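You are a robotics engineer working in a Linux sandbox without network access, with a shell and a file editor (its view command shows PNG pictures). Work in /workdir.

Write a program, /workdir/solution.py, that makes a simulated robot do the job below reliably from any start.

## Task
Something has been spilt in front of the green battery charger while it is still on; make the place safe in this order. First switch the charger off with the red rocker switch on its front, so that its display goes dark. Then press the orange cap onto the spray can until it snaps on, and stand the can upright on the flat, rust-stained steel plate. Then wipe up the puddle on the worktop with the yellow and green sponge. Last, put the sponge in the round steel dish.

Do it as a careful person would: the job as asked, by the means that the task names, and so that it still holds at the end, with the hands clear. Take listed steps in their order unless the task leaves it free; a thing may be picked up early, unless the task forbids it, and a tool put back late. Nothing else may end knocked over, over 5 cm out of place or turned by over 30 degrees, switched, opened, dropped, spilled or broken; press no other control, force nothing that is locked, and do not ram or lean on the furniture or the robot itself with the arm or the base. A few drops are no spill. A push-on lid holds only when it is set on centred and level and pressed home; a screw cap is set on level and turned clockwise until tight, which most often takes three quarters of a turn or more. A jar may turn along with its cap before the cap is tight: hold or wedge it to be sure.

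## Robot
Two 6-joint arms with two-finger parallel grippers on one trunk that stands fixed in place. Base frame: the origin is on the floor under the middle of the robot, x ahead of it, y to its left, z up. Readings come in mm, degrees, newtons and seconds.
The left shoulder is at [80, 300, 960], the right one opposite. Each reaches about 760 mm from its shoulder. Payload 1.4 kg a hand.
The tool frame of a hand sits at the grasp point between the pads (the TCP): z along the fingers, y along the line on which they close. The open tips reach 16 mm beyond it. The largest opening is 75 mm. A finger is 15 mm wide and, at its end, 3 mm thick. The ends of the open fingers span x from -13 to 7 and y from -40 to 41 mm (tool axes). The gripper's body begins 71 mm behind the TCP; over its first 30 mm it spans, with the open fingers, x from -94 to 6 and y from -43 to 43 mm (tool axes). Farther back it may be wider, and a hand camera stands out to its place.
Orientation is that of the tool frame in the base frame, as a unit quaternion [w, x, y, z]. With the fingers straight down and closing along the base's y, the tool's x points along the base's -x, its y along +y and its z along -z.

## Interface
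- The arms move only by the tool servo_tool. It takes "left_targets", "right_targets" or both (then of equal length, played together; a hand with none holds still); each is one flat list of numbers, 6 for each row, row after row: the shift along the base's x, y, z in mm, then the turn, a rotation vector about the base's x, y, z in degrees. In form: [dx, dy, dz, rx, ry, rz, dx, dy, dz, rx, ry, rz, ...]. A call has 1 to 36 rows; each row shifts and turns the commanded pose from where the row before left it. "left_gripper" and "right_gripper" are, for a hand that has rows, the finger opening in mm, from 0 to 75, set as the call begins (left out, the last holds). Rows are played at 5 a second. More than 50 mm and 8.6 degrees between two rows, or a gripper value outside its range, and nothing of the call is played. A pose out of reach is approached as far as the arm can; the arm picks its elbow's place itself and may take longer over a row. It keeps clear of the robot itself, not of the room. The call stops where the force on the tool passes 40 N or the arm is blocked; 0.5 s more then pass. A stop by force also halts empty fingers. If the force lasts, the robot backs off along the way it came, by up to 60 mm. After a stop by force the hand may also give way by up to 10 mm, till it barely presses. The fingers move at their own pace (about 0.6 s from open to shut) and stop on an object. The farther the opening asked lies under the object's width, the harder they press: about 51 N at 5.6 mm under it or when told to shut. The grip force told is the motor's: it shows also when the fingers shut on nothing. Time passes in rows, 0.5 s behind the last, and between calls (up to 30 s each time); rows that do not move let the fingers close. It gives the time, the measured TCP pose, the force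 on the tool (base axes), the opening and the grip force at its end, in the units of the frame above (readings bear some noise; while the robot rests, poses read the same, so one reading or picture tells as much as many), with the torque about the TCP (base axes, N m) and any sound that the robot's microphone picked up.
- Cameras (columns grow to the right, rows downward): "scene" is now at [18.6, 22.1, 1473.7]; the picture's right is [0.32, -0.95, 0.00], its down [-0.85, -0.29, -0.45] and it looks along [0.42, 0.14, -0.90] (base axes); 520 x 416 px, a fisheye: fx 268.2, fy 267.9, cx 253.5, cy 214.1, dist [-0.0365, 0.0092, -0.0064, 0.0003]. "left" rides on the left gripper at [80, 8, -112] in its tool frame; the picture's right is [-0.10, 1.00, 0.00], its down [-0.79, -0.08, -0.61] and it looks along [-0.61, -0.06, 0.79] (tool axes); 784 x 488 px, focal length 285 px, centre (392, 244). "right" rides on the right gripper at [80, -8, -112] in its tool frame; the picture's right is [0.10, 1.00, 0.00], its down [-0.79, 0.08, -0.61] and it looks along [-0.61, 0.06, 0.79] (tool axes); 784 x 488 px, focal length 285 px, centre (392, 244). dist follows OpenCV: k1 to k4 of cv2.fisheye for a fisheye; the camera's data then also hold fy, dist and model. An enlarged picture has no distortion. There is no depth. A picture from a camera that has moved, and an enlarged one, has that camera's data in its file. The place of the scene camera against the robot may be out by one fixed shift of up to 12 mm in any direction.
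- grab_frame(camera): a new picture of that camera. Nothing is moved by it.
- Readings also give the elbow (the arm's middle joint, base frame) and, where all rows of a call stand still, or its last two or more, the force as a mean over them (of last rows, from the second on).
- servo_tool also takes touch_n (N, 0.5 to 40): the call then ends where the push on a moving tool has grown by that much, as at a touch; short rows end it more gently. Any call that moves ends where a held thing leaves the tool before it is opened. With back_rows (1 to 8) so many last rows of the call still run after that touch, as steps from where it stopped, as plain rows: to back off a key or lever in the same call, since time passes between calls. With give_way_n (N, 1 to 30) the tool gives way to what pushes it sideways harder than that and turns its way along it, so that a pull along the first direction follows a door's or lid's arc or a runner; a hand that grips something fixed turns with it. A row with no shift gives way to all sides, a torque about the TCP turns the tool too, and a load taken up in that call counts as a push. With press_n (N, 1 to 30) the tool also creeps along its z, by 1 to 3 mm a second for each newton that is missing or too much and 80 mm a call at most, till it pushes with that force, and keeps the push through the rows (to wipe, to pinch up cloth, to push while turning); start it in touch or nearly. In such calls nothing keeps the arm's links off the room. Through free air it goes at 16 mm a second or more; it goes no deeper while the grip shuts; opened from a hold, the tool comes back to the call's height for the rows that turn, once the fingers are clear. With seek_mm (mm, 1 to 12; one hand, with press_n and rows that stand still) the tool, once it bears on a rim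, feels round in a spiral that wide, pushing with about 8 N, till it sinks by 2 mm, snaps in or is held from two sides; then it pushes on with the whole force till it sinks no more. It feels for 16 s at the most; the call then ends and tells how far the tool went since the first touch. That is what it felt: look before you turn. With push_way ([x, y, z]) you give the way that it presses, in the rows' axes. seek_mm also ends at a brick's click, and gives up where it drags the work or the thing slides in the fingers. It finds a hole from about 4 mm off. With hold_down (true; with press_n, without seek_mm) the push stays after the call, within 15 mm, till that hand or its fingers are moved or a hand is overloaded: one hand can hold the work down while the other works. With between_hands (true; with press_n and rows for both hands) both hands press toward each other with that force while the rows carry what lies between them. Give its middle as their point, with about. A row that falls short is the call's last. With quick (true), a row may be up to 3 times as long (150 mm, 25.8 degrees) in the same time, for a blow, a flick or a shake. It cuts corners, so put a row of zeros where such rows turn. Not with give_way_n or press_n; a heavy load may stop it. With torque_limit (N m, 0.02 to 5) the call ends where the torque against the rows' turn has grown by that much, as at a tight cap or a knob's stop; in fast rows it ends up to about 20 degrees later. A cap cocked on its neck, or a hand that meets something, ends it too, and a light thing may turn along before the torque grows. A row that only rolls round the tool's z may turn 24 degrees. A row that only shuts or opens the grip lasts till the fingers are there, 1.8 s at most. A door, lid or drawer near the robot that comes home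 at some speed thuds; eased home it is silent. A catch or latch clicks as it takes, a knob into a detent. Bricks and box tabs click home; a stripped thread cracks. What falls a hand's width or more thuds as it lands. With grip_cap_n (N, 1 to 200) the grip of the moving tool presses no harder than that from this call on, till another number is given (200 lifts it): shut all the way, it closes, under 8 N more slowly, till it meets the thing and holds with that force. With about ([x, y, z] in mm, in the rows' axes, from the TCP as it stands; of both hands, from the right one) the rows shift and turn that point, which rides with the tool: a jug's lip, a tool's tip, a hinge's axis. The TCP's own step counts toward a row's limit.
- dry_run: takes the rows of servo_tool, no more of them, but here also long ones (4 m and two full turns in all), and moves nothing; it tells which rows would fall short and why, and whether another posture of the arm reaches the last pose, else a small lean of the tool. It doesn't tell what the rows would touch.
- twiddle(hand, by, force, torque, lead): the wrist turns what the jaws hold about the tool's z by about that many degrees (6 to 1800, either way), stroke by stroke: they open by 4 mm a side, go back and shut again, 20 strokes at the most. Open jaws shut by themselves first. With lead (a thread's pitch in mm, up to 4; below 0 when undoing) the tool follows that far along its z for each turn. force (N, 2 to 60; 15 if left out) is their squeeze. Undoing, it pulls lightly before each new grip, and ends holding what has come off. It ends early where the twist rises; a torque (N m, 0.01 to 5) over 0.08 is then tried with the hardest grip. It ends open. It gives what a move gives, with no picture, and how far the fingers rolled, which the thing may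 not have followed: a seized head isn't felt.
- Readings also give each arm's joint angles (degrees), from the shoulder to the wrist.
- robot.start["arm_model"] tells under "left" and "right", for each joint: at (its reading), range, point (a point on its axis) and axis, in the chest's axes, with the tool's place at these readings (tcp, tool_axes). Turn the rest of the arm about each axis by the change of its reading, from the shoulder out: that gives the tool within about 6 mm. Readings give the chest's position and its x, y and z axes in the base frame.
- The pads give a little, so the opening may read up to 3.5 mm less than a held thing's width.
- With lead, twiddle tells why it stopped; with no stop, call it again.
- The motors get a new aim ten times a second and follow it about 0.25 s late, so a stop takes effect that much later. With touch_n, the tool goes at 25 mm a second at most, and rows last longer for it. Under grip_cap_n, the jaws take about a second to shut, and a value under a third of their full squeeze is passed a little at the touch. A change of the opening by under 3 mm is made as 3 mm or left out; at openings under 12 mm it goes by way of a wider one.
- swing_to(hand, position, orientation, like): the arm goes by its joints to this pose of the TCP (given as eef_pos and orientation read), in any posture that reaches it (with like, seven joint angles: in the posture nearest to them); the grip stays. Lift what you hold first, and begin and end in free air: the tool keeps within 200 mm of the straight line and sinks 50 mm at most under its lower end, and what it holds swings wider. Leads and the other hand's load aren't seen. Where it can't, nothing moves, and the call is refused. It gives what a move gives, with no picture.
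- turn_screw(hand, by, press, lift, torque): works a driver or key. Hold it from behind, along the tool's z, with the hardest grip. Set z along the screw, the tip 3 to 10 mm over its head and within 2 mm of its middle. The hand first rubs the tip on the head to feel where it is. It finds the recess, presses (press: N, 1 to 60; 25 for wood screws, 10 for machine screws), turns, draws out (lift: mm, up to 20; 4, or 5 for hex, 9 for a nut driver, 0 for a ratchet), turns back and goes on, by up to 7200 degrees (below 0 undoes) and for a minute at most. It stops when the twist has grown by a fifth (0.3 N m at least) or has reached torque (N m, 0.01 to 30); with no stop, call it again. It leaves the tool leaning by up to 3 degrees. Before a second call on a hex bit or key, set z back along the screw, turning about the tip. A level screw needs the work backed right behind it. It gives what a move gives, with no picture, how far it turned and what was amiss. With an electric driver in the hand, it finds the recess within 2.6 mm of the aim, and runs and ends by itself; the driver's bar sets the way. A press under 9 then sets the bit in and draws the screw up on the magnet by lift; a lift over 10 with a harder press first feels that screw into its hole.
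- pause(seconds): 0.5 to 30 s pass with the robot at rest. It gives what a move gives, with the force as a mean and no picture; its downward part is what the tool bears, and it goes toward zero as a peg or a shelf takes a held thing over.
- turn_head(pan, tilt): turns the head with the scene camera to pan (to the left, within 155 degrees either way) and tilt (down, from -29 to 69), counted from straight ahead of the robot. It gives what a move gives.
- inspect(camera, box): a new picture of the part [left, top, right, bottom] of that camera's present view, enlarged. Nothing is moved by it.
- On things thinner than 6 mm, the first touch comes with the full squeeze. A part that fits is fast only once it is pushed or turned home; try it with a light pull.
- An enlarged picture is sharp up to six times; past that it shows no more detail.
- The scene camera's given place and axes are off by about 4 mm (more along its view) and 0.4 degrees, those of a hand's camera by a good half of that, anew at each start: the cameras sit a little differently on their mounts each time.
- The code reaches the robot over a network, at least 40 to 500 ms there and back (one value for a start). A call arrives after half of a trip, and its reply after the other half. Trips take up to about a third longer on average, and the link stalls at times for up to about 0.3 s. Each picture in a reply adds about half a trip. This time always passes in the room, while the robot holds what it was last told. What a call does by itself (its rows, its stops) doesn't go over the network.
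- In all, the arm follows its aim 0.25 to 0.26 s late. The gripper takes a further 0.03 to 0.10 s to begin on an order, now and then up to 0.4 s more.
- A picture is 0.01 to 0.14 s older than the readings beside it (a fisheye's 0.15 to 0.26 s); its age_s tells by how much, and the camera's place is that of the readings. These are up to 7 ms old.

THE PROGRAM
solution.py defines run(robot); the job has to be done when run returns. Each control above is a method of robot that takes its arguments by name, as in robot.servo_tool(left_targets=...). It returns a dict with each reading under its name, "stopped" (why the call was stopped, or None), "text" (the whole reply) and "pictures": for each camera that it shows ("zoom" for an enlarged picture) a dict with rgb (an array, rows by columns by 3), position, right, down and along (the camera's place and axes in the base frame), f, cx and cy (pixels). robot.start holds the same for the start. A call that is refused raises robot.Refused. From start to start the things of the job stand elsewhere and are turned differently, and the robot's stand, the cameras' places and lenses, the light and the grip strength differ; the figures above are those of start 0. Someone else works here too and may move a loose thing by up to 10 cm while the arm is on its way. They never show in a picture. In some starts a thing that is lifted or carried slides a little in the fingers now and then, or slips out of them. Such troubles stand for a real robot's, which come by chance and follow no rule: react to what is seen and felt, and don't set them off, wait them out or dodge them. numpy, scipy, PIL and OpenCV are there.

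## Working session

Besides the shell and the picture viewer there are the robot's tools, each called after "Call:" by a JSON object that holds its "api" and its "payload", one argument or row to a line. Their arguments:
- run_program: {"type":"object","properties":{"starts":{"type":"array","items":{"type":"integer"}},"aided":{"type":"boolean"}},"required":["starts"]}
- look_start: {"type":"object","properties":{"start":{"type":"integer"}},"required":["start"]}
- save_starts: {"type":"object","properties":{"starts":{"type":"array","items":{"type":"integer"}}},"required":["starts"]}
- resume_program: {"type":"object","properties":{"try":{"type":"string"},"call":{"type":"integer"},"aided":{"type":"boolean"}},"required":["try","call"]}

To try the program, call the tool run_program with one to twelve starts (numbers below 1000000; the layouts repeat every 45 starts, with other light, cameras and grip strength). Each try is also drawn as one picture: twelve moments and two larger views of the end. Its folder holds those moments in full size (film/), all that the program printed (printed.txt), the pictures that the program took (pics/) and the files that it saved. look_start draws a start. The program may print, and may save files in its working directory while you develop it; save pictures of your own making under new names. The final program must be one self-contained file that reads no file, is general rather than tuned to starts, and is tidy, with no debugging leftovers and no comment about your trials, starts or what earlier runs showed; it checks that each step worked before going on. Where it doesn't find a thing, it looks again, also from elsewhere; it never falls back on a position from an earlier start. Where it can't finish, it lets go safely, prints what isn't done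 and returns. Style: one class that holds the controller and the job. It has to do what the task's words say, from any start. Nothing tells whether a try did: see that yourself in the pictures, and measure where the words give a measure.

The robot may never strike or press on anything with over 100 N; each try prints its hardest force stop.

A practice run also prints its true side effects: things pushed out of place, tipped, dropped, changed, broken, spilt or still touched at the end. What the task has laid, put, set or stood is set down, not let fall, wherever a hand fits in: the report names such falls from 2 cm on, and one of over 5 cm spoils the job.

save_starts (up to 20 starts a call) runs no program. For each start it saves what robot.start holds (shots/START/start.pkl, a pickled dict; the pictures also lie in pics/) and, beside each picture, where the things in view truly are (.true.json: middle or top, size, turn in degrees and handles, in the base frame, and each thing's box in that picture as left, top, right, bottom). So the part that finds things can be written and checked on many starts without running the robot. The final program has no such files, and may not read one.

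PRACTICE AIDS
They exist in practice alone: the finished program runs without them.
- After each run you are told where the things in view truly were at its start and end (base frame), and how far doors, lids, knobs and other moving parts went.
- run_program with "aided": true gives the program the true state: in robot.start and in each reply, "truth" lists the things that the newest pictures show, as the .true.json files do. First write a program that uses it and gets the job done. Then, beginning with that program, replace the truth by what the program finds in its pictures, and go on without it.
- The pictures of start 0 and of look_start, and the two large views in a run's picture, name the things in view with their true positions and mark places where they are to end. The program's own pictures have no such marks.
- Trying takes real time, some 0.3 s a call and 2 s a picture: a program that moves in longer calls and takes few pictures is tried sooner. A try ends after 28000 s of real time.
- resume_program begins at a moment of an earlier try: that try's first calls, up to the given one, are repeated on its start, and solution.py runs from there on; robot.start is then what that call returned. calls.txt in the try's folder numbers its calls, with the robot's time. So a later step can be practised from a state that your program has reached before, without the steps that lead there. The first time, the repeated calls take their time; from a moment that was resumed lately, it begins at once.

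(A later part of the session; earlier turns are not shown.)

```bash
cd /workdir && cat dev/p6_job.py
```

```text
# ---------------------------------------------------------------- the controller and the job

OUTLINES = {"cap": cap_outline, "can": can_outline, "capped can": capped_can_outline, "rocker": rocker_outline,
            "charger": charger_outline, "plate": plate_outline, "sponge": sponge_outline}
SPOTTERS = {"charger": spot_charger, "can": spot_can, "cap": spot_cap, "capped can": spot_capped_can,
            "plate": spot_plate, "sponge": spot_sponge, "dish": spot_dish}
LOADS = {"cap": CAP_SHAPE[::9], "capped can": CAN_SHAPE[::9], "sponge": SPONGE_SHAPE[::3]}
# By how many degrees a picture may put a thing's lean right, where its outline tells little of that.
TILT_SLACK = {"can": 1.0, "capped can": 0.4}
# The height of each thing's middle, and the radius of a ball that holds it.
BALLS = {"cap": (23, 42), "can": (85, 95), "capped can": (85, 95), "rocker": (0, 25), "charger": (66, 150),
         "plate": (6, 95), "sponge": (16, 60), "dish": (21, 80)}


class Job:
    """Makes the place safe. All poses are kept in the frame in which the scene camera sees the things."""

    def __init__(self, robot):
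        self.robot, self.now = robot, robot.start
        self.things, self.edge, self.puddle = {}, None, None
        self.head_view, self.mounts = None, {}
        self.heard, self.snapped = "", False
        self.dice = np.random.default_rng(0)
        self.load, self.held = dict.fromkeys(SIDE), dict.fromkeys(SIDE)
        self.aim = {hand: self.reading(hand) for hand in SIDE}
        self.force = {hand: np.zeros(3) for hand in SIDE}
        self.senses = {hand: np.zeros(6) for hand in SIDE}
        self.bias = {hand: np.zeros(6) for hand in SIDE}
        self.shift = {hand: np.zeros(3) for hand in SIDE}
        self.skew = {hand: np.eye(3) for hand in SIDE}

    # ------------------------------------------------------------ moving

    def reading(self, hand):
        """The tool's pose as the motors tell it."""
        w, x, y, z = self.now[hand + "_orientation"]
        return np.array(self.now[hand + "_eef_pos"], float), Rotation.from_quat([x, y, z, w]).as_matrix()

    def pose(self, hand):
        """The tool's pose, corrected by what its camera has seen."""
        place, axes = self.reading(hand)
        return place + self.shift[hand], self.skew[hand] @ axes

    def opening(self, hand):
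        return self.now[hand + "_opening"]

    def servo(self, hand, aims, **options):
        """Plays rows that lead the commanded pose through some poses, and keeps track of where that ends."""
        while aims:
            poses = [self.aim[hand]]
            for aim in aims:
                way = step_between(poses[-1], aim)
                poses += zip(*between(poses[-1], aim, int(max(np.linalg.norm(way[:3]) / 45, np.linalg.norm(way[3:]) / 8)) + 1))
            rows = np.array([step_between(*pair) for pair in zip(poses, poses[1:37])]).round(4)
            self.now = self.robot.servo_tool(**{hand + "_targets": rows.ravel().tolist()}, **options)
            self.heard += str(self.now.get("heard", ""))
            self.aim[hand], aims = poses[len(rows)], poses[len(rows) + 1:]
            short = re.search(r"out of reach.*?row (\d+).*?short by ([\d.]+) mm and ([\d.]+) deg", self.now["text"])
            if self.now["stopped"]:
                self.aim[hand] = self.reading(hand)
                lost = re.search(r"row (\d+).*left the tool", self.now["stopped"])
                if lost and self.gripping(hand):
                    aims = poses[int(lost[1]) + 1:]
                elif rows.any():
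                    raise RuntimeError(f"the {hand} arm was stopped ({self.now['stopped']})")
            elif short:
                row, (place, axes) = rows[int(short[1]) - 1], poses[int(short[1])]
                share = min((float(short[2]) + float(short[3])) / (np.linalg.norm(row.reshape(2, 3), axis=1).sum() + 0.1), 1)
                self.aim[hand] = place - share * row[:3], turn(-share * row[3:]) @ axes
                aims = poses[int(short[1]) + 1:]
                if float(short[2]) + float(short[3]) > 10:
                    raise RuntimeError(f"the {hand} arm does not reach so far")

    def grip(self, hand, opening):
        self.servo(hand, [self.aim[hand]] * 5, **{hand + "_gripper": opening})

    def follow(self, hand, path):
        """Leads the tool through poses, a row for each, exerting the force that goes with each."""
        old, aims, bias = self.reading(hand), [], self.bias[hand]
        for place, axes, force in path:
            new = place - self.shift[hand], self.skew[hand].T @ axes
            self.senses[hand] = np.clip(self.senses[hand] + joint_turns(hand, old, new) / 0.3, -1, 1)
            aims.append(aim_for(hand, new[0] + bias[:3], turn(bias[3:]) @ new[1], force, self.senses[hand]))
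            old = new
        self.force[hand] = np.zeros(3)
        self.servo(hand, aims)
        self.force[hand] = np.array(path[-1][2], float)

    def line(self, hand, start, goal, step):
        """The straight path between two poses, by so many mm a row."""
        way = step_between(start, goal)
        count = int(max(np.linalg.norm(way[:3]), 4.2 * np.linalg.norm(way[3:])) / step) + 1
        return [(*pose, self.force[hand]) for pose in zip(*between(start, goal, count))]

    def move(self, hand, place, axes=None, step=30.0):
        here = self.pose(hand)
        self.follow(hand, self.line(hand, here, (place, here[1] if axes is None else axes), step))

    def settle(self, hand, place, axes, way, within=1.8, step=15.0):
        """Comes to a pose along a direction; on a miss it comes again the same way, so that friction acts the same."""
        run_up = place - 14 * way, axes
        for _ in range(4):
            path = self.line(hand, self.pose(hand), run_up, step)
            self.follow(hand, path + self.line(hand, run_up, (place, axes), 6))
            miss = step_between(self.pose(hand), (place, axes))
            if np.linalg.norm(miss[:3]) < within and np.linalg.norm(miss[3:]) < 0.6 * within:
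                return
            self.bias[hand] = np.clip(self.bias[hand] + 0.9 * miss, -BIAS_LIMIT, BIAS_LIMIT)
        if np.linalg.norm(miss[:3]) > within + 7:
            raise RuntimeError(f"the {hand} hand does not get to its place")

    def press(self, hand, way, depth, force):
        """Goes a few mm along a direction, builds up a force there without losing the pose, and eases off."""
        place, axes = self.pose(hand)
        path = [(place + d * way, axes, self.force[hand]) for d in np.linspace(0, depth, int(depth / 4) + 2)[1:]]
        shares = np.r_[np.arange(1, 13) / 12, 1, 1, 1, np.arange(8)[::-1] / 8]
        starts = np.where(np.arange(len(shares)) < 12, 1 - shares, 0)[:, None] * self.force[hand]
        self.heard = ""
        self.follow(hand, path + [(place + depth * way, axes, f) for f in starts + shares[:, None] * force * way])

    def obstacles(self, *left_out):
        found = {"worktop": [solid([self.edge + 500, 0], 0, size=(1000, 3000))]}
        for name, (place, axes) in self.things.items():
            found[name] = solids_of(name, place, heading(axes[:, 0]))
        return [obstacle for name in found if name not in left_out for obstacle in found[name]]

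    def spheres(self, hand):
        """Spheres in tool axes that cover the hand and what it holds."""
        spheres = hand_spheres(hand, self.opening(hand))
        if not self.load[hand]:
            return spheres
        points = self.held[hand][0] + LOADS[self.load[hand]] @ self.held[hand][1].T
        return np.vstack([spheres, np.c_[points, np.zeros(len(points))]])

    def room(self, hand, places, axes):
        return arm_posture(hand, places - self.shift[hand], axes)[3]

    def radial(self, hand, place):
        return heading(place - self.shift[hand] - arm_foot(hand))

    def eased(self, hand, place, axes):
        """A pose on the way to the work, turned as little as it takes to give the joints room."""
        turns = grid(np.arange(0, 21, 4), np.arange(-16, 17, 4)) @ np.array([level(self.radial(hand, place) - 90), UP])
        frames = turn(turns) @ axes
        gap = clearance(hand, np.tile(place, (len(frames), 1)), frames, self.spheres(hand), self.obstacles())
        score = np.minimum(self.room(hand, place, frames), 16) + np.minimum(gap, 20) - 0.3 * np.linalg.norm(turns, axis=1)
        return place, frames[np.argmax(score)]

    def travel(self, hand, place, axes, step=30.0):
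        """Goes to a pose by the two stops that keep the hand and its load best clear of everything and in reach."""
        ends, obstacles, spheres = (self.pose(hand), (place, axes)), self.obstacles(), self.spheres(hand)

        def stops(detour):
            return [(p + row[:3], turn(row[3:]) @ a) for (p, a), row in zip(ends, detour) if row.any()] + [ends[1]]

        def cost(detour):
            legs = list(zip([ends[0], *stops(detour)], stops(detour)))
            lengths = np.array([np.linalg.norm(step_between(*leg) * [1, 1, 1, 3, 3, 3]) for leg in legs])
            counts = np.int32(lengths / 15) + 1
            places, frames = (np.vstack(part) for part in zip(*(between(*leg, n) for leg, n in zip(legs, counts))))
            tight = np.maximum(40 - clearance(hand, places, frames, spheres, obstacles), 0) / 13
            short = np.maximum(14 - self.room(hand, places, frames), 0) / 4
            return 60 * len(legs) + np.repeat(lengths / counts, counts) @ (1 + tight ** 4 + short ** 4)

        heights = np.array([end[0][2] for end in ends])
        detours = [np.zeros((2, 6))]
        for rise, back in grid([0, 30, 60, 100, 150, 200], [0, 50, 110]):
            shifts = np.outer(max(heights.max(), heights.min() + rise) - heights, UP)
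            detours.append(np.c_[shifts - [back * unit(a[:, 2] * [1, 1, 0]) for _, a in ends], np.zeros((2, 3))])
        least, best = min(((cost(detour), detour) for detour in detours), key=lambda pair: pair[0])
        free = [1, 1, 1, 0, 0, 0.25] if self.load[hand] else [1, 1, 1, 0.25, 0.25, 0.25]
        for count, spread in enumerate(np.linspace(50, 10, 200)):
            detour = best.copy()
            detour[count % 2] += spread * self.dice.standard_normal(6) * free
            least, best = min((least, best), (cost(detour), detour), key=lambda pair: pair[0])
        for stop in stops(best):
            self.settle(hand, *stop, np.zeros(3), 9, step)

    def unfold(self):
        """Brings both hands up from in front of the bench and out of the scene camera's view."""
        x, y, z, w = Rotation.from_matrix(tool_axes(0, 20)).as_quat().tolist()
        for hand, side in SIDE.items():
            self.now = self.robot.swing_to(hand=hand, position=[270, 310 * side, 1000], orientation=[w, x, y, z],
                                           like=[0, -23, 0, 119, 64, 90, 0])
            self.aim[hand] = self.reading(hand)
            self.move(hand, *parking(hand))

    def park(self, hand):
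        """Takes the hand out of the scene camera's view, keeping what it holds upright."""
        (place, axes), here = parking(hand), self.pose(hand)
        if self.load[hand]:
            axes = turn([0, 0, heading(axes[:, 1]) - heading(here[1][:, 1])]) @ here[1]
        if apart(place, here[0]) > 40:
            self.travel(hand, place, axes)

    # ------------------------------------------------------------ seeing

    def turn_head(self, pan, tilt):
        self.now = self.robot.turn_head(pan=pan, tilt=tilt)
        self.head_view = self.robot.grab_frame(camera="scene")["pictures"]["scene"]

    def mount(self, hand):
        """A hand camera's whole view, in tool axes."""
        if hand not in self.mounts:
            place, axes = self.reading(hand)
            pic = self.robot.grab_frame(camera=hand)["pictures"][hand]
            self.mounts[hand] = carried(pic, axes.T, -axes.T @ place)
        return self.mounts[hand]

    def look(self, camera, middle, radius):
        """An enlarged picture of the ball round a point."""
        if camera == "scene":
            view = self.head_view
        else:
            place, axes = self.pose(camera)
            view = carried(self.mount(camera), axes, place)
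        way = unit(middle - view["position"])
        across = unit(np.cross(view["down"], way))
        rim = project(view, middle + ring(radius, 0) @ np.array([across, np.cross(way, across), way]))
        size = np.array(view["rgb"].shape[1::-1])
        low = np.clip(rim.min(0), 0, size - 40)
        box = [int(v) for v in (*low, *np.clip(rim.max(0), low + 40, size))]
        pic = self.robot.inspect(camera=camera, box=box)["pictures"]["zoom"]
        if camera != "scene":
            pic = carried(pic, self.skew[camera], place - self.skew[camera] @ self.reading(camera)[0])
        return develop(pic)

    def survey(self, *names):
        """Finds everything on the worktop anew; looks on, also from elsewhere, for the things named."""
        found = {}
        for pan, tilt in ((0, 45), (20, 35), (-20, 35)):
            self.turn_head(pan, tilt)
            for aside in (0, 340, -340):
                pic = self.look("scene", np.array([620, aside, WORKTOP + 40]), 260)
                self.edge = self.edge or spot_edge(pic)
                for name, spot in SPOTTERS.items():
                    seen = spot(pic)
                    if seen and (name not in found or seen[2] > found[name][2]):
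                        found[name] = seen
            if self.edge and all(name in found for name in names):
                break
        self.things = {name: seen[:2] for name, seen in found.items()}
        for name in names:
            if name not in found:
                raise RuntimeError(f"the {name} is not to be seen")
        if not self.edge:
            raise RuntimeError("the worktop's edge is not to be seen")

    def recheck(self, name):
        """Notes a thing's new place if the scene camera shows past the arm that it has been moved."""
        seen = SPOTTERS[name](self.look("scene", self.things[name][0], 260))
        if seen and seen[2] > 0.6 and apart(seen[0], self.things[name][0]) > 15:
            self.things[name] = seen[:2]

    def raised(self, name, height):
        """Puts right the place of a thing that stands so high over the worktop."""
        (place, axes), eye = self.things[name], self.head_view["position"]
        self.things[name] = place + (eye - place) * height / (eye[2] - place[2]), axes
        return self.things[name][0]

    def measure(self, pic, name, place, axes, span, least=0.42, drop=0):
        """The pose of a thing in a hand camera's picture, sought within span mm of a guess and drop mm below it."""
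        tilt = TILT_SLACK.get(name, 3) * (1 if span > 12 else 0.4)
        steps = np.linspace(-span, span, min(int(span), 36) + 1)
        depths = steps[::9] if span > 20 else [0]
        way = unit(place + BALLS[name][0] * axes[:, 2] - pic["position"])
        across = unit(np.cross(pic["down"], way))
        shifts = grid(steps, steps, depths) @ np.array([across, np.cross(way, across), way])
< truncated lines 270-479 >
...and, can)), 5)
        self.place_held(hand, can + (CAN_HEIGHT + 8) * UP, 3)
        for force in (20, 23, 26):
            self.place_held(hand, can + (CAP_SEAT + 16) * UP, 2)
            self.align_cap(hand, 10)
            self.place_held(hand, can + (CAP_SEAT + 9) * UP, 1.6)
            self.press(hand, -UP, 7, force)
            if "snap" in self.heard:
                break
        else:
            raise RuntimeError("the cap does not snap on")
        self.snapped = True
        self.release(hand)

    def cap_can(self, hand="left"):
        if not self.load[hand] and not self.snapped:
            self.survey("can", "cap")
            self.take_cap(hand)
        elif not self.snapped:
            self.survey("can")
        if not self.snapped:
            self.snap_cap(hand)
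            self.park(hand)
        self.survey("capped can")

    def take_can(self, hand):
        """Takes the capped can round its body, leaning so that the hand can also bring it over the plate."""
        can, plate = self.things["capped can"][0], self.things["plate"][0] + PLATE_SIZE[2] * UP
        choices = grid(np.arange(-30, 41, 5), np.arange(56, 71, 2))
        axes = np.array([tool_axes(*choice) for choice in choices])
        hold, ahead = can + CAN_GRIP * UP, unit(axes[..., 2] * [1, 1, 0])
        gap = np.min([clearance(hand, hold - back * ahead, axes, hand_spheres(hand, 75), self.obstacles("capped can"))
                      for back in (0, 50)], 0)
        onward = np.array([tool_axes(self.radial(hand, plate), lean) for lean in choices[:, 1]])
        room = np.minimum(self.room(hand, hold + 50 * UP, axes), self.room(hand, plate + (CAN_GRIP + 50) * UP, onward))
        score = np.minimum(gap, room).clip(None, 25) - 0.02 * np.abs(choices - [self.radial(hand, can), 56]) @ [1, 5]
        best = np.argmax(score)
        if score[best] < 2:
            raise RuntimeError("there is no free way to the can")
        axes, ahead = axes[best], ahead[best]
        self.grip(hand, 75)
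        self.travel(hand, hold - 100 * ahead, axes)
        self.sight(hand, "capped can", 36)
        self.settle(hand, hold - 52 * ahead, axes, ahead, 3)
        self.sight(hand, "capped can", 10)
        self.settle(hand, hold, axes, ahead, 2.2, 10)
        self.take_up(hand, "capped can", 0)
        place = self.pose(hand)[0]
        self.follow(hand, [(place, axes, share * CAN_WEIGHT * UP) for share in (0.5, 1)])
        self.settle(hand, place + CAN_LIFT * UP, axes, np.zeros(3), 5, 6)

    def carry_can(self, hand, foot):
        """Brings the can's foot to a place in short stages, minding after each how it hangs in the fingers."""
        for _ in range(30):
            self.check_held(hand)
            here = self.held_pose(hand)[0]
            way = (foot - here) * [1, 1, 0]
            if abs(foot[2] - here[2]) > 8:
                goal = here + (foot[2] - here[2]) * UP
            elif np.linalg.norm(way) > 5:
                goal = foot - way * max(1 - 28 / np.linalg.norm(way), 0)
            else:
                return
            self.settle(hand, *self.pose_for_held(hand, goal, np.clip(self.turn_outward(hand, goal), -8, 8)), np.zeros(3), 5, 12)
        raise RuntimeError("the can does not get over the plate")

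    def stand_can(self, hand="left"):
        if self.load[hand]:
            self.survey("plate")
        else:
            self.survey("capped can", "plate")
            self.take_can(hand)
        self.recheck("plate")
        top = self.things["plate"][0] + PLATE_SIZE[2] * UP
        if apart(self.pose(hand)[0], top) > 260:
            self.travel(hand, *self.pose_for_held(hand, top + CAN_LIFT * UP, self.turn_outward(hand, top)))
        self.carry_can(hand, self.things["plate"][0] + CAN_LIFT * UP)
        self.set_down(hand, top)
        self.park(hand)
        self.survey("capped can", "plate")
        if apart(self.raised("capped can", PLATE_SIZE[2]), self.things["plate"][0]) > 30:
            raise RuntimeError("the can is not on the plate")

    # ------------------------------------------------------------ the sponge

    def sponge_grasps(self, hand, sponge, choices):
        """Tool poses across a sponge's width, for rows of yaw, lean, side tilt and two offsets, and their merit."""
        place, angle = sponge[0], heading(sponge[1][:, 0])
        yaw, lean, tilt, along, across = choices.T
        frames = (turn(np.outer(yaw + angle, UP)) @ turn(np.outer(tilt, [1, 0, 0]))
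                  @ turn(np.outer(-lean, [0, 1, 0])) @ tool_axes(0, 0))
        spheres, obstacles = hand_spheres(hand, 75), self.obstacles("sponge", "worktop")
        lowest = np.min((spheres[:, :3] @ frames.swapaxes(1, 2))[..., 2] - spheres[:, 3], 1)
        height = np.maximum(9 - lowest, SPONGE_GRIP)
        places = place + np.c_[along, across, height] @ turn([0, 0, angle]).T
        merit = np.min([clearance(hand, places, frames, spheres, obstacles), self.room(hand, places, frames),
                        self.room(hand, places + 45 * UP, frames) + 8], 0).clip(None, 25)
        body = solids_of("sponge", place, angle)
        tight = np.maximum(5.5 - clearance(hand, places, frames, spheres, body), 0)
        shallow = np.maximum(np.abs(along) + 25 * np.abs(np.sin(np.radians(yaw))) - 40, 0)
        flaws = np.c_[tilt, wrap(yaw, 180), along, across, tight, shallow, height - SPONGE_GRIP]
        return places, frames, merit - np.abs(flaws) @ [0.2, 0.15, 0.15, 0.1, 2.5, 3, 2]

    def working_grasp(self, hand, sponge):
        """The best grasp with which the sponge, kept flat, can also be brought past the puddle and into the dish."""
        choices = grid([-3, 0, 3, 177, 180, 183], np.arange(40, 57, 2), [0], [-14, 0, 14], [0])
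        places, frames, merit = self.sponge_grasps(hand, sponge, choices)
        puddle = self.puddle.mean(0)
        for foot in (self.things["dish"][0] + (DISH_HEIGHT + 12) * UP, puddle + 45 * level(self.radial(hand, puddle))):
            onward = turn(np.outer(self.radial(hand, foot) - np.array([heading(f[:, 2]) for f in frames]), UP))
            merit = np.minimum(merit, self.room(hand, foot + (onward @ (places - sponge[0])[..., None])[..., 0], onward @ frames))
        return choices[np.argmax(merit)], merit.max()

    def plan_turn(self, hand):
        """A grasp, a place and a turn with which the sponge can be laid so that the hand can work with it."""
        sponge = self.things["sponge"]
        choices = grid(np.add.outer([0, 180], np.arange(-32, 33, 8)).ravel(), np.arange(-24, 55, 6),
                       [-6, 0, 6], [-32, -18, 0, 18, 32], [0])
        for spread in (1, 1, 0.7, 0.5, 0.3, 0):
            choices = choices[np.argsort(-self.sponge_grasps(hand, sponge, choices)[2])[:60]]
            if spread:
                choices = np.vstack([choices, *(choices + spread * self.dice.normal(0, [4, 4, 3, 5, 3], (12, 60, 5)))])
        merit, plans = self.sponge_grasps(hand, sponge, choices)[2], []
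        for spot in self.free_spots(sponge[0], 62, "sponge")[:60:4]:
            for yaw in range(-90, 91, 15):
                laid = spot, turn([0, 0, yaw]) @ sponge[1]
                both = np.minimum(merit, self.sponge_grasps(hand, laid, choices)[2] + 3)
                worth = both.max() + min(self.working_grasp(hand, laid)[1], 20) - 0.03 * (apart(spot, sponge[0]) + abs(yaw))
                plans.append((worth, both.max(), choices[np.argmax(both)], spot, yaw))
        if not plans or max(plans, key=lambda plan: plan[0])[1] < -20:
            raise RuntimeError("there is no free way to the sponge")
        return max(plans, key=lambda plan: plan[0])[2:]

    def grasp_sponge(self, hand, choice, opening):
        def grasp():
            return [part[0] for part in self.sponge_grasps(hand, self.things["sponge"], choice[None])[:2]]

        place, axes = grasp()
        self.grip(hand, 75)
        self.travel(hand, *self.eased(hand, place - 35 * axes[:, 2] + 48 * UP, axes))
        self.sight(hand, "sponge", 36)
        for within in (4, 1.8):
            place, axes = grasp()
            self.settle(hand, place + 28 * UP, axes, -UP, within)
            self.sight(hand, "sponge", 10)
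        place, axes = grasp()
        self.move(hand, place, axes, 6)
        if self.pose(hand)[0][2] - place[2] > 6:
            raise RuntimeError("the fingers do not get round the sponge")
        self.take_up(hand, "sponge", opening)
        self.move(hand, self.pose(hand)[0] + 20 * UP, step=10)
        self.check_held(hand)

    def take_sponge(self, hand):
        """Takes the sponge to work with it, after laying it better if the hand cannot take it so as it lies."""
        choice, merit = self.working_grasp(hand, self.things["sponge"])
        if merit < 10:
            choice, spot, yaw = self.plan_turn(hand)
            self.grasp_sponge(hand, choice, 44)
            self.place_held(hand, spot + 15 * UP, 4, yaw)
            self.set_down(hand, spot)
            self.park(hand)
            self.survey("sponge", "dish")
            choice, merit = self.working_grasp(hand, self.things["sponge"])
            if merit < 5:
                raise RuntimeError("the sponge lies badly for the hand")
        self.grasp_sponge(hand, choice, 33)

    def find_wet(self):
        """The wet points of the worktop: the puddle, or what is left of it."""
        near = np.array([self.edge + 130, 0, WORKTOP]) if self.puddle is None else self.puddle.mean(0)
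        pic = self.look("scene", near, 260 if self.puddle is None else 130)
        patches = [patch for patch in wet_points(pic, self.obstacles("worktop")) if 15 < patch.mean(0)[0] - self.edge < 260]
        if self.puddle is None:
            if not patches or len(patches[0]) < 150:
                raise RuntimeError("the puddle is not to be seen")
            near = patches[0].mean(0)
        patches = [patch for patch in patches if apart(patch.mean(0), near) < 100]
        return np.vstack(patches) if patches else None

    def scrub(self, hand, wet):
        """Rubs the sponge to and fro over some points, lane by lane, with a light push."""
        middle = (wet.min(0) + wet.max(0)) / 2
        out, push = level(self.radial(hand, middle)), 4.0
        side = np.cross(UP, out)
        lane, stroke = np.abs((wet - middle) @ np.c_[out, side]).max(0) + [-15, 40]
        place, axes = self.pose_for_held(hand, middle, self.turn_outward(hand, middle))
        spheres, obstacles, stations = self.spheres(hand), self.obstacles("worktop"), []
        for offset in np.linspace(-max(lane, 12), max(lane, 12), max(int(lane / 20) + 2, 3)):
            line = place + offset * out + np.outer(np.arange(-stroke, stroke + 5, 10), side)
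            frames = np.array([axes] * len(line))
            line = line[np.minimum(clearance(hand, line, frames, spheres, obstacles), self.room(hand, line, frames)) > 8]
            stations += [*line, *line[-2::-1]]
        if len(stations) < 3:
            raise RuntimeError("there is no room to wipe")
        self.travel(hand, stations[0] + 25 * UP, axes, 20)
        self.check_held(hand)
        drags = 0.6 * push * uniform_filter1d(unit(np.diff(stations, axis=0, prepend=stations[:1])), 3, axis=0)
        path = [(stations[0] + rise * UP, axes, np.zeros(3)) for rise in (15, 10, 5, 0)]
        path += [(stations[0], axes, -share * push * UP) for share in (0.33, 0.66)]
        path += [(station, axes, drag - push * UP) for station, drag in zip(stations, drags)]
        path += [(stations[-1], axes, share * path[-1][2]) for share in (0.66, 0.33, 0)]
        self.follow(hand, path + [(stations[-1] + rise * UP, axes, np.zeros(3)) for rise in (10, 20, 30)])
        self.check_held(hand)
        self.travel(hand, place - (stroke + 70) * side - 20 * out + 60 * UP, axes, 20)

    def wipe(self, hand="right"):
        self.survey("dish", *[] if self.load[hand] else ["sponge"])
        if self.puddle is None:
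            self.puddle = self.find_wet()
        if not self.load[hand]:
            self.take_sponge(hand)
        wet = self.puddle
        for _ in range(3):
            self.scrub(hand, wet)
            wet = self.find_wet()
            if wet is None:
                return
        raise RuntimeError("the worktop is still wet")

    def stow_sponge(self, hand="right"):
        if not self.load[hand]:
            self.survey("sponge", "dish")
            self.take_sponge(hand)
        self.recheck("dish")
        dish = self.things["dish"][0]
        self.travel(hand, *self.pose_for_held(hand, dish + (DISH_HEIGHT + 16) * UP, self.turn_outward(hand, dish)), 20)
        self.check_held(hand)
        self.set_down(hand, dish + DISH_FLOOR * UP)
        self.park(hand)
        self.survey("sponge", "dish")
        if apart(self.raised("sponge", DISH_FLOOR), self.things["dish"][0]) > 25:
            raise RuntimeError("the sponge is not in the dish")

    # ------------------------------------------------------------ the whole job

    def regroup(self):
        """After a mishap: notes what the hands still hold and takes them out of the way."""
        for hand in SIDE:
            if self.load[hand] and not self.gripping(hand):
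                self.load[hand] = None
            if not self.load[hand]:
                self.force[hand] = np.zeros(3)
                self.grip(hand, 75)
            self.park(hand)
            if not self.load[hand]:
                self.shift[hand], self.skew[hand] = np.zeros(3), np.eye(3)

    def let_go(self):
        """Sets down what the hands hold on a free part of the worktop."""
        for hand in SIDE:
            if self.load[hand]:
                self.survey()
                for spot in self.free_spots(np.array([self.edge + 90, 150 * SIDE[hand], WORKTOP]), 65)[:1]:
                    self.travel(hand, *self.pose_for_held(hand, spot + 25 * UP, self.turn_outward(hand, spot)))
                    self.set_down(hand, spot)
                    self.park(hand)

    def attempt(self, action):
        """Runs an action and tells whether it went through."""
        try:
            action()
        except (RuntimeError, self.robot.Refused) as trouble:
            print(f"Trouble: {trouble}.")
            return False
        return True

    def run(self):
        steps = {"switch the charger off": self.switch_off, "press the cap onto the can": self.cap_can,
                 "stand the can on the plate": self.stand_can, "wipe up the puddle": self.wipe,
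                 "put the sponge in the dish": self.stow_sponge}
        self.attempt(self.unfold)
        for words, step in list(steps.items()):
            for _ in range(5):
                if self.attempt(step):
                    del steps[words]
                    break
                self.attempt(self.regroup)
            else:
                self.attempt(self.let_go)
                print("Not done: " + "; ".join(steps) + ".")
                return
        print("The job is done.")


def run(robot):
    Job(robot).run()
```

```bash
cd /workdir && sed -n 262,485p dev/p6_job.py
```

```text
    def measure(self, pic, name, place, axes, span, least=0.42, drop=0):
        """The pose of a thing in a hand camera's picture, sought within span mm of a guess and drop mm below it."""
        tilt = TILT_SLACK.get(name, 3) * (1 if span > 12 else 0.4)
        steps = np.linspace(-span, span, min(int(span), 36) + 1)
        depths = steps[::9] if span > 20 else [0]
        way = unit(place + BALLS[name][0] * axes[:, 2] - pic["position"])
        across = unit(np.cross(pic["down"], way))
        shifts = grid(steps, steps, depths) @ np.array([across, np.cross(way, across), way])
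        shifts = np.vstack([shifts - lower * UP for lower in range(0, drop + 1, span)])
        place, axes, share = fit(pic, OUTLINES[name], place, axes, shifts, (20, 20, 20, tilt, tilt, 3))
        if share < least:
            raise RuntimeError(f"the {name} is not where it was")
        return place, axes

    def register(self, hand, name, seen):
        """Corrects the hand's pose so that a thing which its camera has seen is where it is known to stand."""
        tool = self.pose(hand)[0]
        fix = np.eye(3) if name == "rocker" else swing(seen[1][:, 2], UP)
        self.skew[hand] = fix @ self.skew[hand]
        self.shift[hand] = self.shift[hand] + self.things[name][0] - tool - fix @ (seen[0] - tool)
        self.things[name] = self.things[name][0], fix @ seen[1] if name == "sponge" else self.things[name][1]

    def sight(self, hand, name, span):
        place, axes = self.things[name]
        pic = self.look(hand, place + BALLS[name][0] * UP, BALLS[name][1] + span)
        self.register(hand, name, self.measure(pic, name, place, axes, span))

    # ------------------------------------------------------------ holding

    def gripping(self, hand):
        return self.opening(hand) > 15 and self.now[hand + "_grip_force"] > 2

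    def take_up(self, hand, name, opening):
        """Shuts the fingers on a thing."""
        self.grip(hand, opening)
        if not self.gripping(hand):
            raise RuntimeError(f"the fingers did not shut on the {name}")
        self.load[hand] = name
        self.note_held(hand, self.things.pop(name))

    def note_held(self, hand, pose):
        place, axes = self.pose(hand)
        self.held[hand] = axes.T @ (pose[0] - place), axes.T @ pose[1]

    def held_pose(self, hand):
        place, axes = self.pose(hand)
        return place + axes @ self.held[hand][0], axes @ self.held[hand][1]

    def check_held(self, hand, pic=None):
        """Makes sure that the load is still there, and measures how it lies in the fingers where that shows."""
        name, (place, axes) = self.load[hand], self.held_pose(hand)
        if not self.gripping(hand):
            raise RuntimeError(f"the {name} has slipped out of the fingers")
        if name != "sponge":
            pic = pic or self.look(hand, place + BALLS[name][0] * axes[:, 2], BALLS[name][1] + 14)
            with contextlib.suppress(RuntimeError):
                self.note_held(hand, self.measure(pic, name, place, axes, 14, drop=56 * (name == "capped can")))

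    def pose_for_held(self, hand, foot, yaw=0.0):
        """The tool's pose with which its load stands upright at a place, turned by so many degrees."""
        (place, axes), held = self.pose(hand), self.held_pose(hand)
        fix = turn([0, 0, yaw]) @ swing(held[1][:, 2], UP)
        return foot + fix @ (place - held[0]), fix @ axes

    def place_held(self, hand, foot, within, yaw=0.0):
        self.settle(hand, *self.pose_for_held(hand, foot, yaw), -UP, within, 12)

    def turn_outward(self, hand, place):
        """The turn about the vertical that makes the fingers point away from the shoulder at a place."""
        return wrap(self.radial(hand, place) + 90 - heading(self.pose(hand)[1][:, 1]))

    def set_down(self, hand, foot):
        """Lowers the load until it bears on what is under it, lets it go and draws the hand away."""
        self.place_held(hand, foot + 10 * UP, 3.5)
        self.press(hand, -UP, 10, 2.5 if self.load[hand] == "capped can" else 1)
        self.release(hand)

    def release(self, hand):
        name, pose = self.load[hand], self.held_pose(hand)
        self.grip(hand, 75)
        self.load[hand], self.things[name] = None, pose
        place, axes = self.pose(hand)
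        away = 50 * UP if name == "sponge" else -95 * unit(axes[:, 2] * [1, 1, 0])
        self.move(hand, place + away, step=12)

    def free_spots(self, near, radius, *left_out):
        """Dry places on the worktop with so much room round them, the nearest to a point first."""
        spots = grid(self.edge + np.arange(radius + 10, 240, 15), near[1] + np.arange(-150, 151, 15), [WORKTOP])
        gaps = [distance_to(obstacle, spots) for obstacle in self.obstacles("worktop", *left_out)]
        if self.puddle is not None:
            gaps.append(np.linalg.norm(spots[:, None] - self.puddle[::10], axis=2).min(1))
        spots = spots[np.min(gaps, 0) > radius]
        return spots[np.argsort(np.linalg.norm((spots - near)[:, :2], axis=1))]

    # ------------------------------------------------------------ the charger

    def find_rocker(self):
        place, axes = self.things["charger"]
        place = place + axes @ ROCKER_PLACE
        steps = np.arange(-20, 21, 2.0)
        place, _, share = fit(self.look("scene", place, 70), rocker_outline, place, axes @ turn([0, 12, 0]),
                              grid([0], steps, steps) @ axes.T, (0.01, 20, 20, 0.01, 0.01, 0.01))
        if share < 0.4:
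            raise RuntimeError("the rocker switch is not to be seen")
        self.things["rocker"] = place, axes @ turn([0, 12, 0])
        return place, axes

    def press_rocker(self, hand):
        """Presses the lower half of the rocker with the shut fingers until it clicks."""
        rocker, front = self.find_rocker()
        inward, spot = front[:, 0], rocker + front @ [-2, 0, -10]
        choices = grid(np.arange(-20, 51, 5), np.arange(50, 86, 5), np.arange(-100, 101, 20))
        axes = front @ np.array([tool_axes(*choice) for choice in choices])
        fingers = axes[..., 2]
        stations = [spot + 4 * inward - 16 * fingers, spot - 10 * inward - 30 * fingers, spot - 76 * fingers]
        spheres, obstacles = hand_spheres(hand, 0), self.obstacles("charger")
        gap = np.min([clearance(hand, places, axes, spheres, obstacles) for places in stations], 0)
        room = np.minimum(self.room(hand, stations[0], axes), self.room(hand, spot - 136 * fingers, axes))
        seen = np.mean([in_sight(spot + axes @ [80, 0, -back], np.tile(rocker, (len(axes), 1)), obstacles, margin)
                        for back in (188, 248) for margin in (5, 15)], 0)
        score = np.minimum(gap, room).clip(None, 30) - 0.02 * np.abs(choices[:, 2]) - 8 * (1 - seen)
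        score[fingers @ inward < 0.6] = 0
        if score.max() < 3:
            raise RuntimeError("there is no free way to the rocker switch")
        axes = axes[np.argmax(score)]
        touching = spot - 16 * axes[:, 2]
        self.grip(hand, 0)
        self.travel(hand, touching - 120 * axes[:, 2], axes)
        self.sight(hand, "rocker", 36)
        for dip, force in ((14, 8), (20, 10), (10, 11)):
            way = front @ turn([0, dip, 0])[:, 0]
            self.settle(hand, touching - 60 * axes[:, 2], axes, axes[:, 2], 4)
            self.sight(hand, "rocker", 12)
            self.settle(hand, touching - 10 * way, axes, way)
            self.press(hand, way, 14, force)
            self.move(hand, touching - 20 * way, axes)
            if "click" in self.heard:
                break
        self.move(hand, touching - 100 * axes[:, 2], axes)

    def display_glow(self, hand):
        """How much of the display glows, seen from far to the left, where the can hides the least of it."""
        self.travel(hand, *self.eased(hand, np.array([290.0, 570.0, 1100.0]), tool_axes(-15, 66)))
        self.grip(hand, 75)
        place, axes = self.things["charger"]
        pic = self.look(hand, place + BALLS["charger"][0] * UP, 250)
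        seen = self.measure(pic, "charger", place, axes, 100, 0.25)
        free = in_sight(pic["position"], place + DIGITS @ axes.T, self.obstacles("charger"), 8)
        if free.mean() < 0.2:
            raise RuntimeError("the display is hidden")
        return coverage(pic, "glow", seen[0] + DIGITS[free] @ seen[1].T)

    def switch_off(self, hand="left"):
        self.survey("charger", "can", "cap")
        self.press_rocker(hand)
        if self.display_glow(hand) > 0.04:
            raise RuntimeError("the display is still lit")
        self.park(hand)

    # ------------------------------------------------------------ the can

    def take_cap(self, hand):
        """Takes the cap from the side, leaning so that the hand can also bring it over the can."""
        cap, can = self.things["cap"][0], self.things["can"][0]
        choices = grid(np.arange(-40, 61, 5), np.arange(44, 70, 2))
        axes = np.array([tool_axes(*choice) for choice in choices])
        hold, ahead = cap + CAP_GRIP * UP, unit(axes[..., 2] * [1, 1, 0])
        spheres = hand_spheres(hand, 75)
        gap = np.min([clearance(hand, hold - back * ahead, axes, spheres, self.obstacles("cap", "worktop"))
                      for back in (0, 25, 50)], 0)
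        ground = np.min([clearance(hand, hold - back * ahead, axes, spheres, self.obstacles(*self.things))
                         for back in (0, 50)], 0)
        over_can = np.array([tool_axes(self.radial(hand, can), lean) for lean in choices[:, 1]])
        room = np.minimum(self.room(hand, hold, axes), self.room(hand, can + (CAN_HEIGHT + 12 + CAP_GRIP) * UP, over_can))
        score = np.min([gap, 2 * ground, room], 0).clip(None, 25) - 0.01 * np.abs(choices[:, 0] - self.radial(hand, cap))
        best = np.argmax(score)
        if score[best] < 2:
            raise RuntimeError("there is no free way to the cap")
        axes, ahead = axes[best], ahead[best]
        self.grip(hand, 75)
        self.travel(hand, *self.eased(hand, hold - 90 * ahead + 35 * UP, axes))
        self.sight(hand, "cap", 36)
        self.settle(hand, *self.eased(hand, hold - 48 * ahead + 6 * UP, axes), ahead, 4)
        self.sight(hand, "cap", 12)
        self.settle(hand, hold, axes, ahead, step=10)
        self.sight(hand, "cap", 8)
        if np.linalg.norm(hold - self.pose(hand)[0]) > 2:
            self.settle(hand, hold, axes, ahead)
        self.take_up(hand, "cap", 0)
        self.move(hand, hold + 25 * UP, step=10)
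        self.check_held(hand)

    def align_cap(self, hand, span):
        """Measures the held cap and the can in one picture."""
        can = self.things["can"]
        pic = self.look(hand, can[0] + 125 * UP, 95 + span)
        self.check_held(hand, pic)
        self.register(hand, "can", self.measure(pic, "can", *can, span, 0.7))

    def view_of_can(self, hand):
        """A pose short of the can from which its band shows between the held cap and the picture's edge."""
        can = self.things["can"][0]
        out = level(self.radial(hand, can))
        foot = can + CAN_HEIGHT * UP - 95 * out
        place, axes = self.pose_for_held(hand, foot, self.turn_outward(hand, can))
        view = carried(self.mount(hand), axes, place)
        way = rays(view, [view["cx"], 0]) + 1.5 * unit(foot - CAP_RADIUS * out - view["position"])
        band = can + BAND_TOP * UP - CAN_RADIUS * out - view["position"]
        return place + max(band[2] - way[2] * (band @ out) / (way @ out), -15) * UP, axes

    def snap_cap(self, hand):
        """Sets the held cap on the can, centred and level, and presses it until it snaps."""
        can = self.things["can"][0]
        self.travel(hand, *self.view_of_can(hand), 20)
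        self.align_cap(hand, 36)
        self.settle(hand, *self.view_of_can(hand), np.zeros(3), 5)
        self.align_cap(hand, 20)
        self.place_held(hand, can + (CAN_HEIGHT + 8) * UP - 45 * level(self.radial(hand, can)), 5)
        self.place_held(hand, can + (CAN_HEIGHT + 8) * UP, 3)
        for force in (20, 23, 26):
            self.place_held(hand, can + (CAP_SEAT + 16) * UP, 2)
            self.align_cap(hand, 10)
            self.place_held(hand, can + (CAP_SEAT + 9) * UP, 1.6)
            self.press(hand, -UP, 7, force)
```

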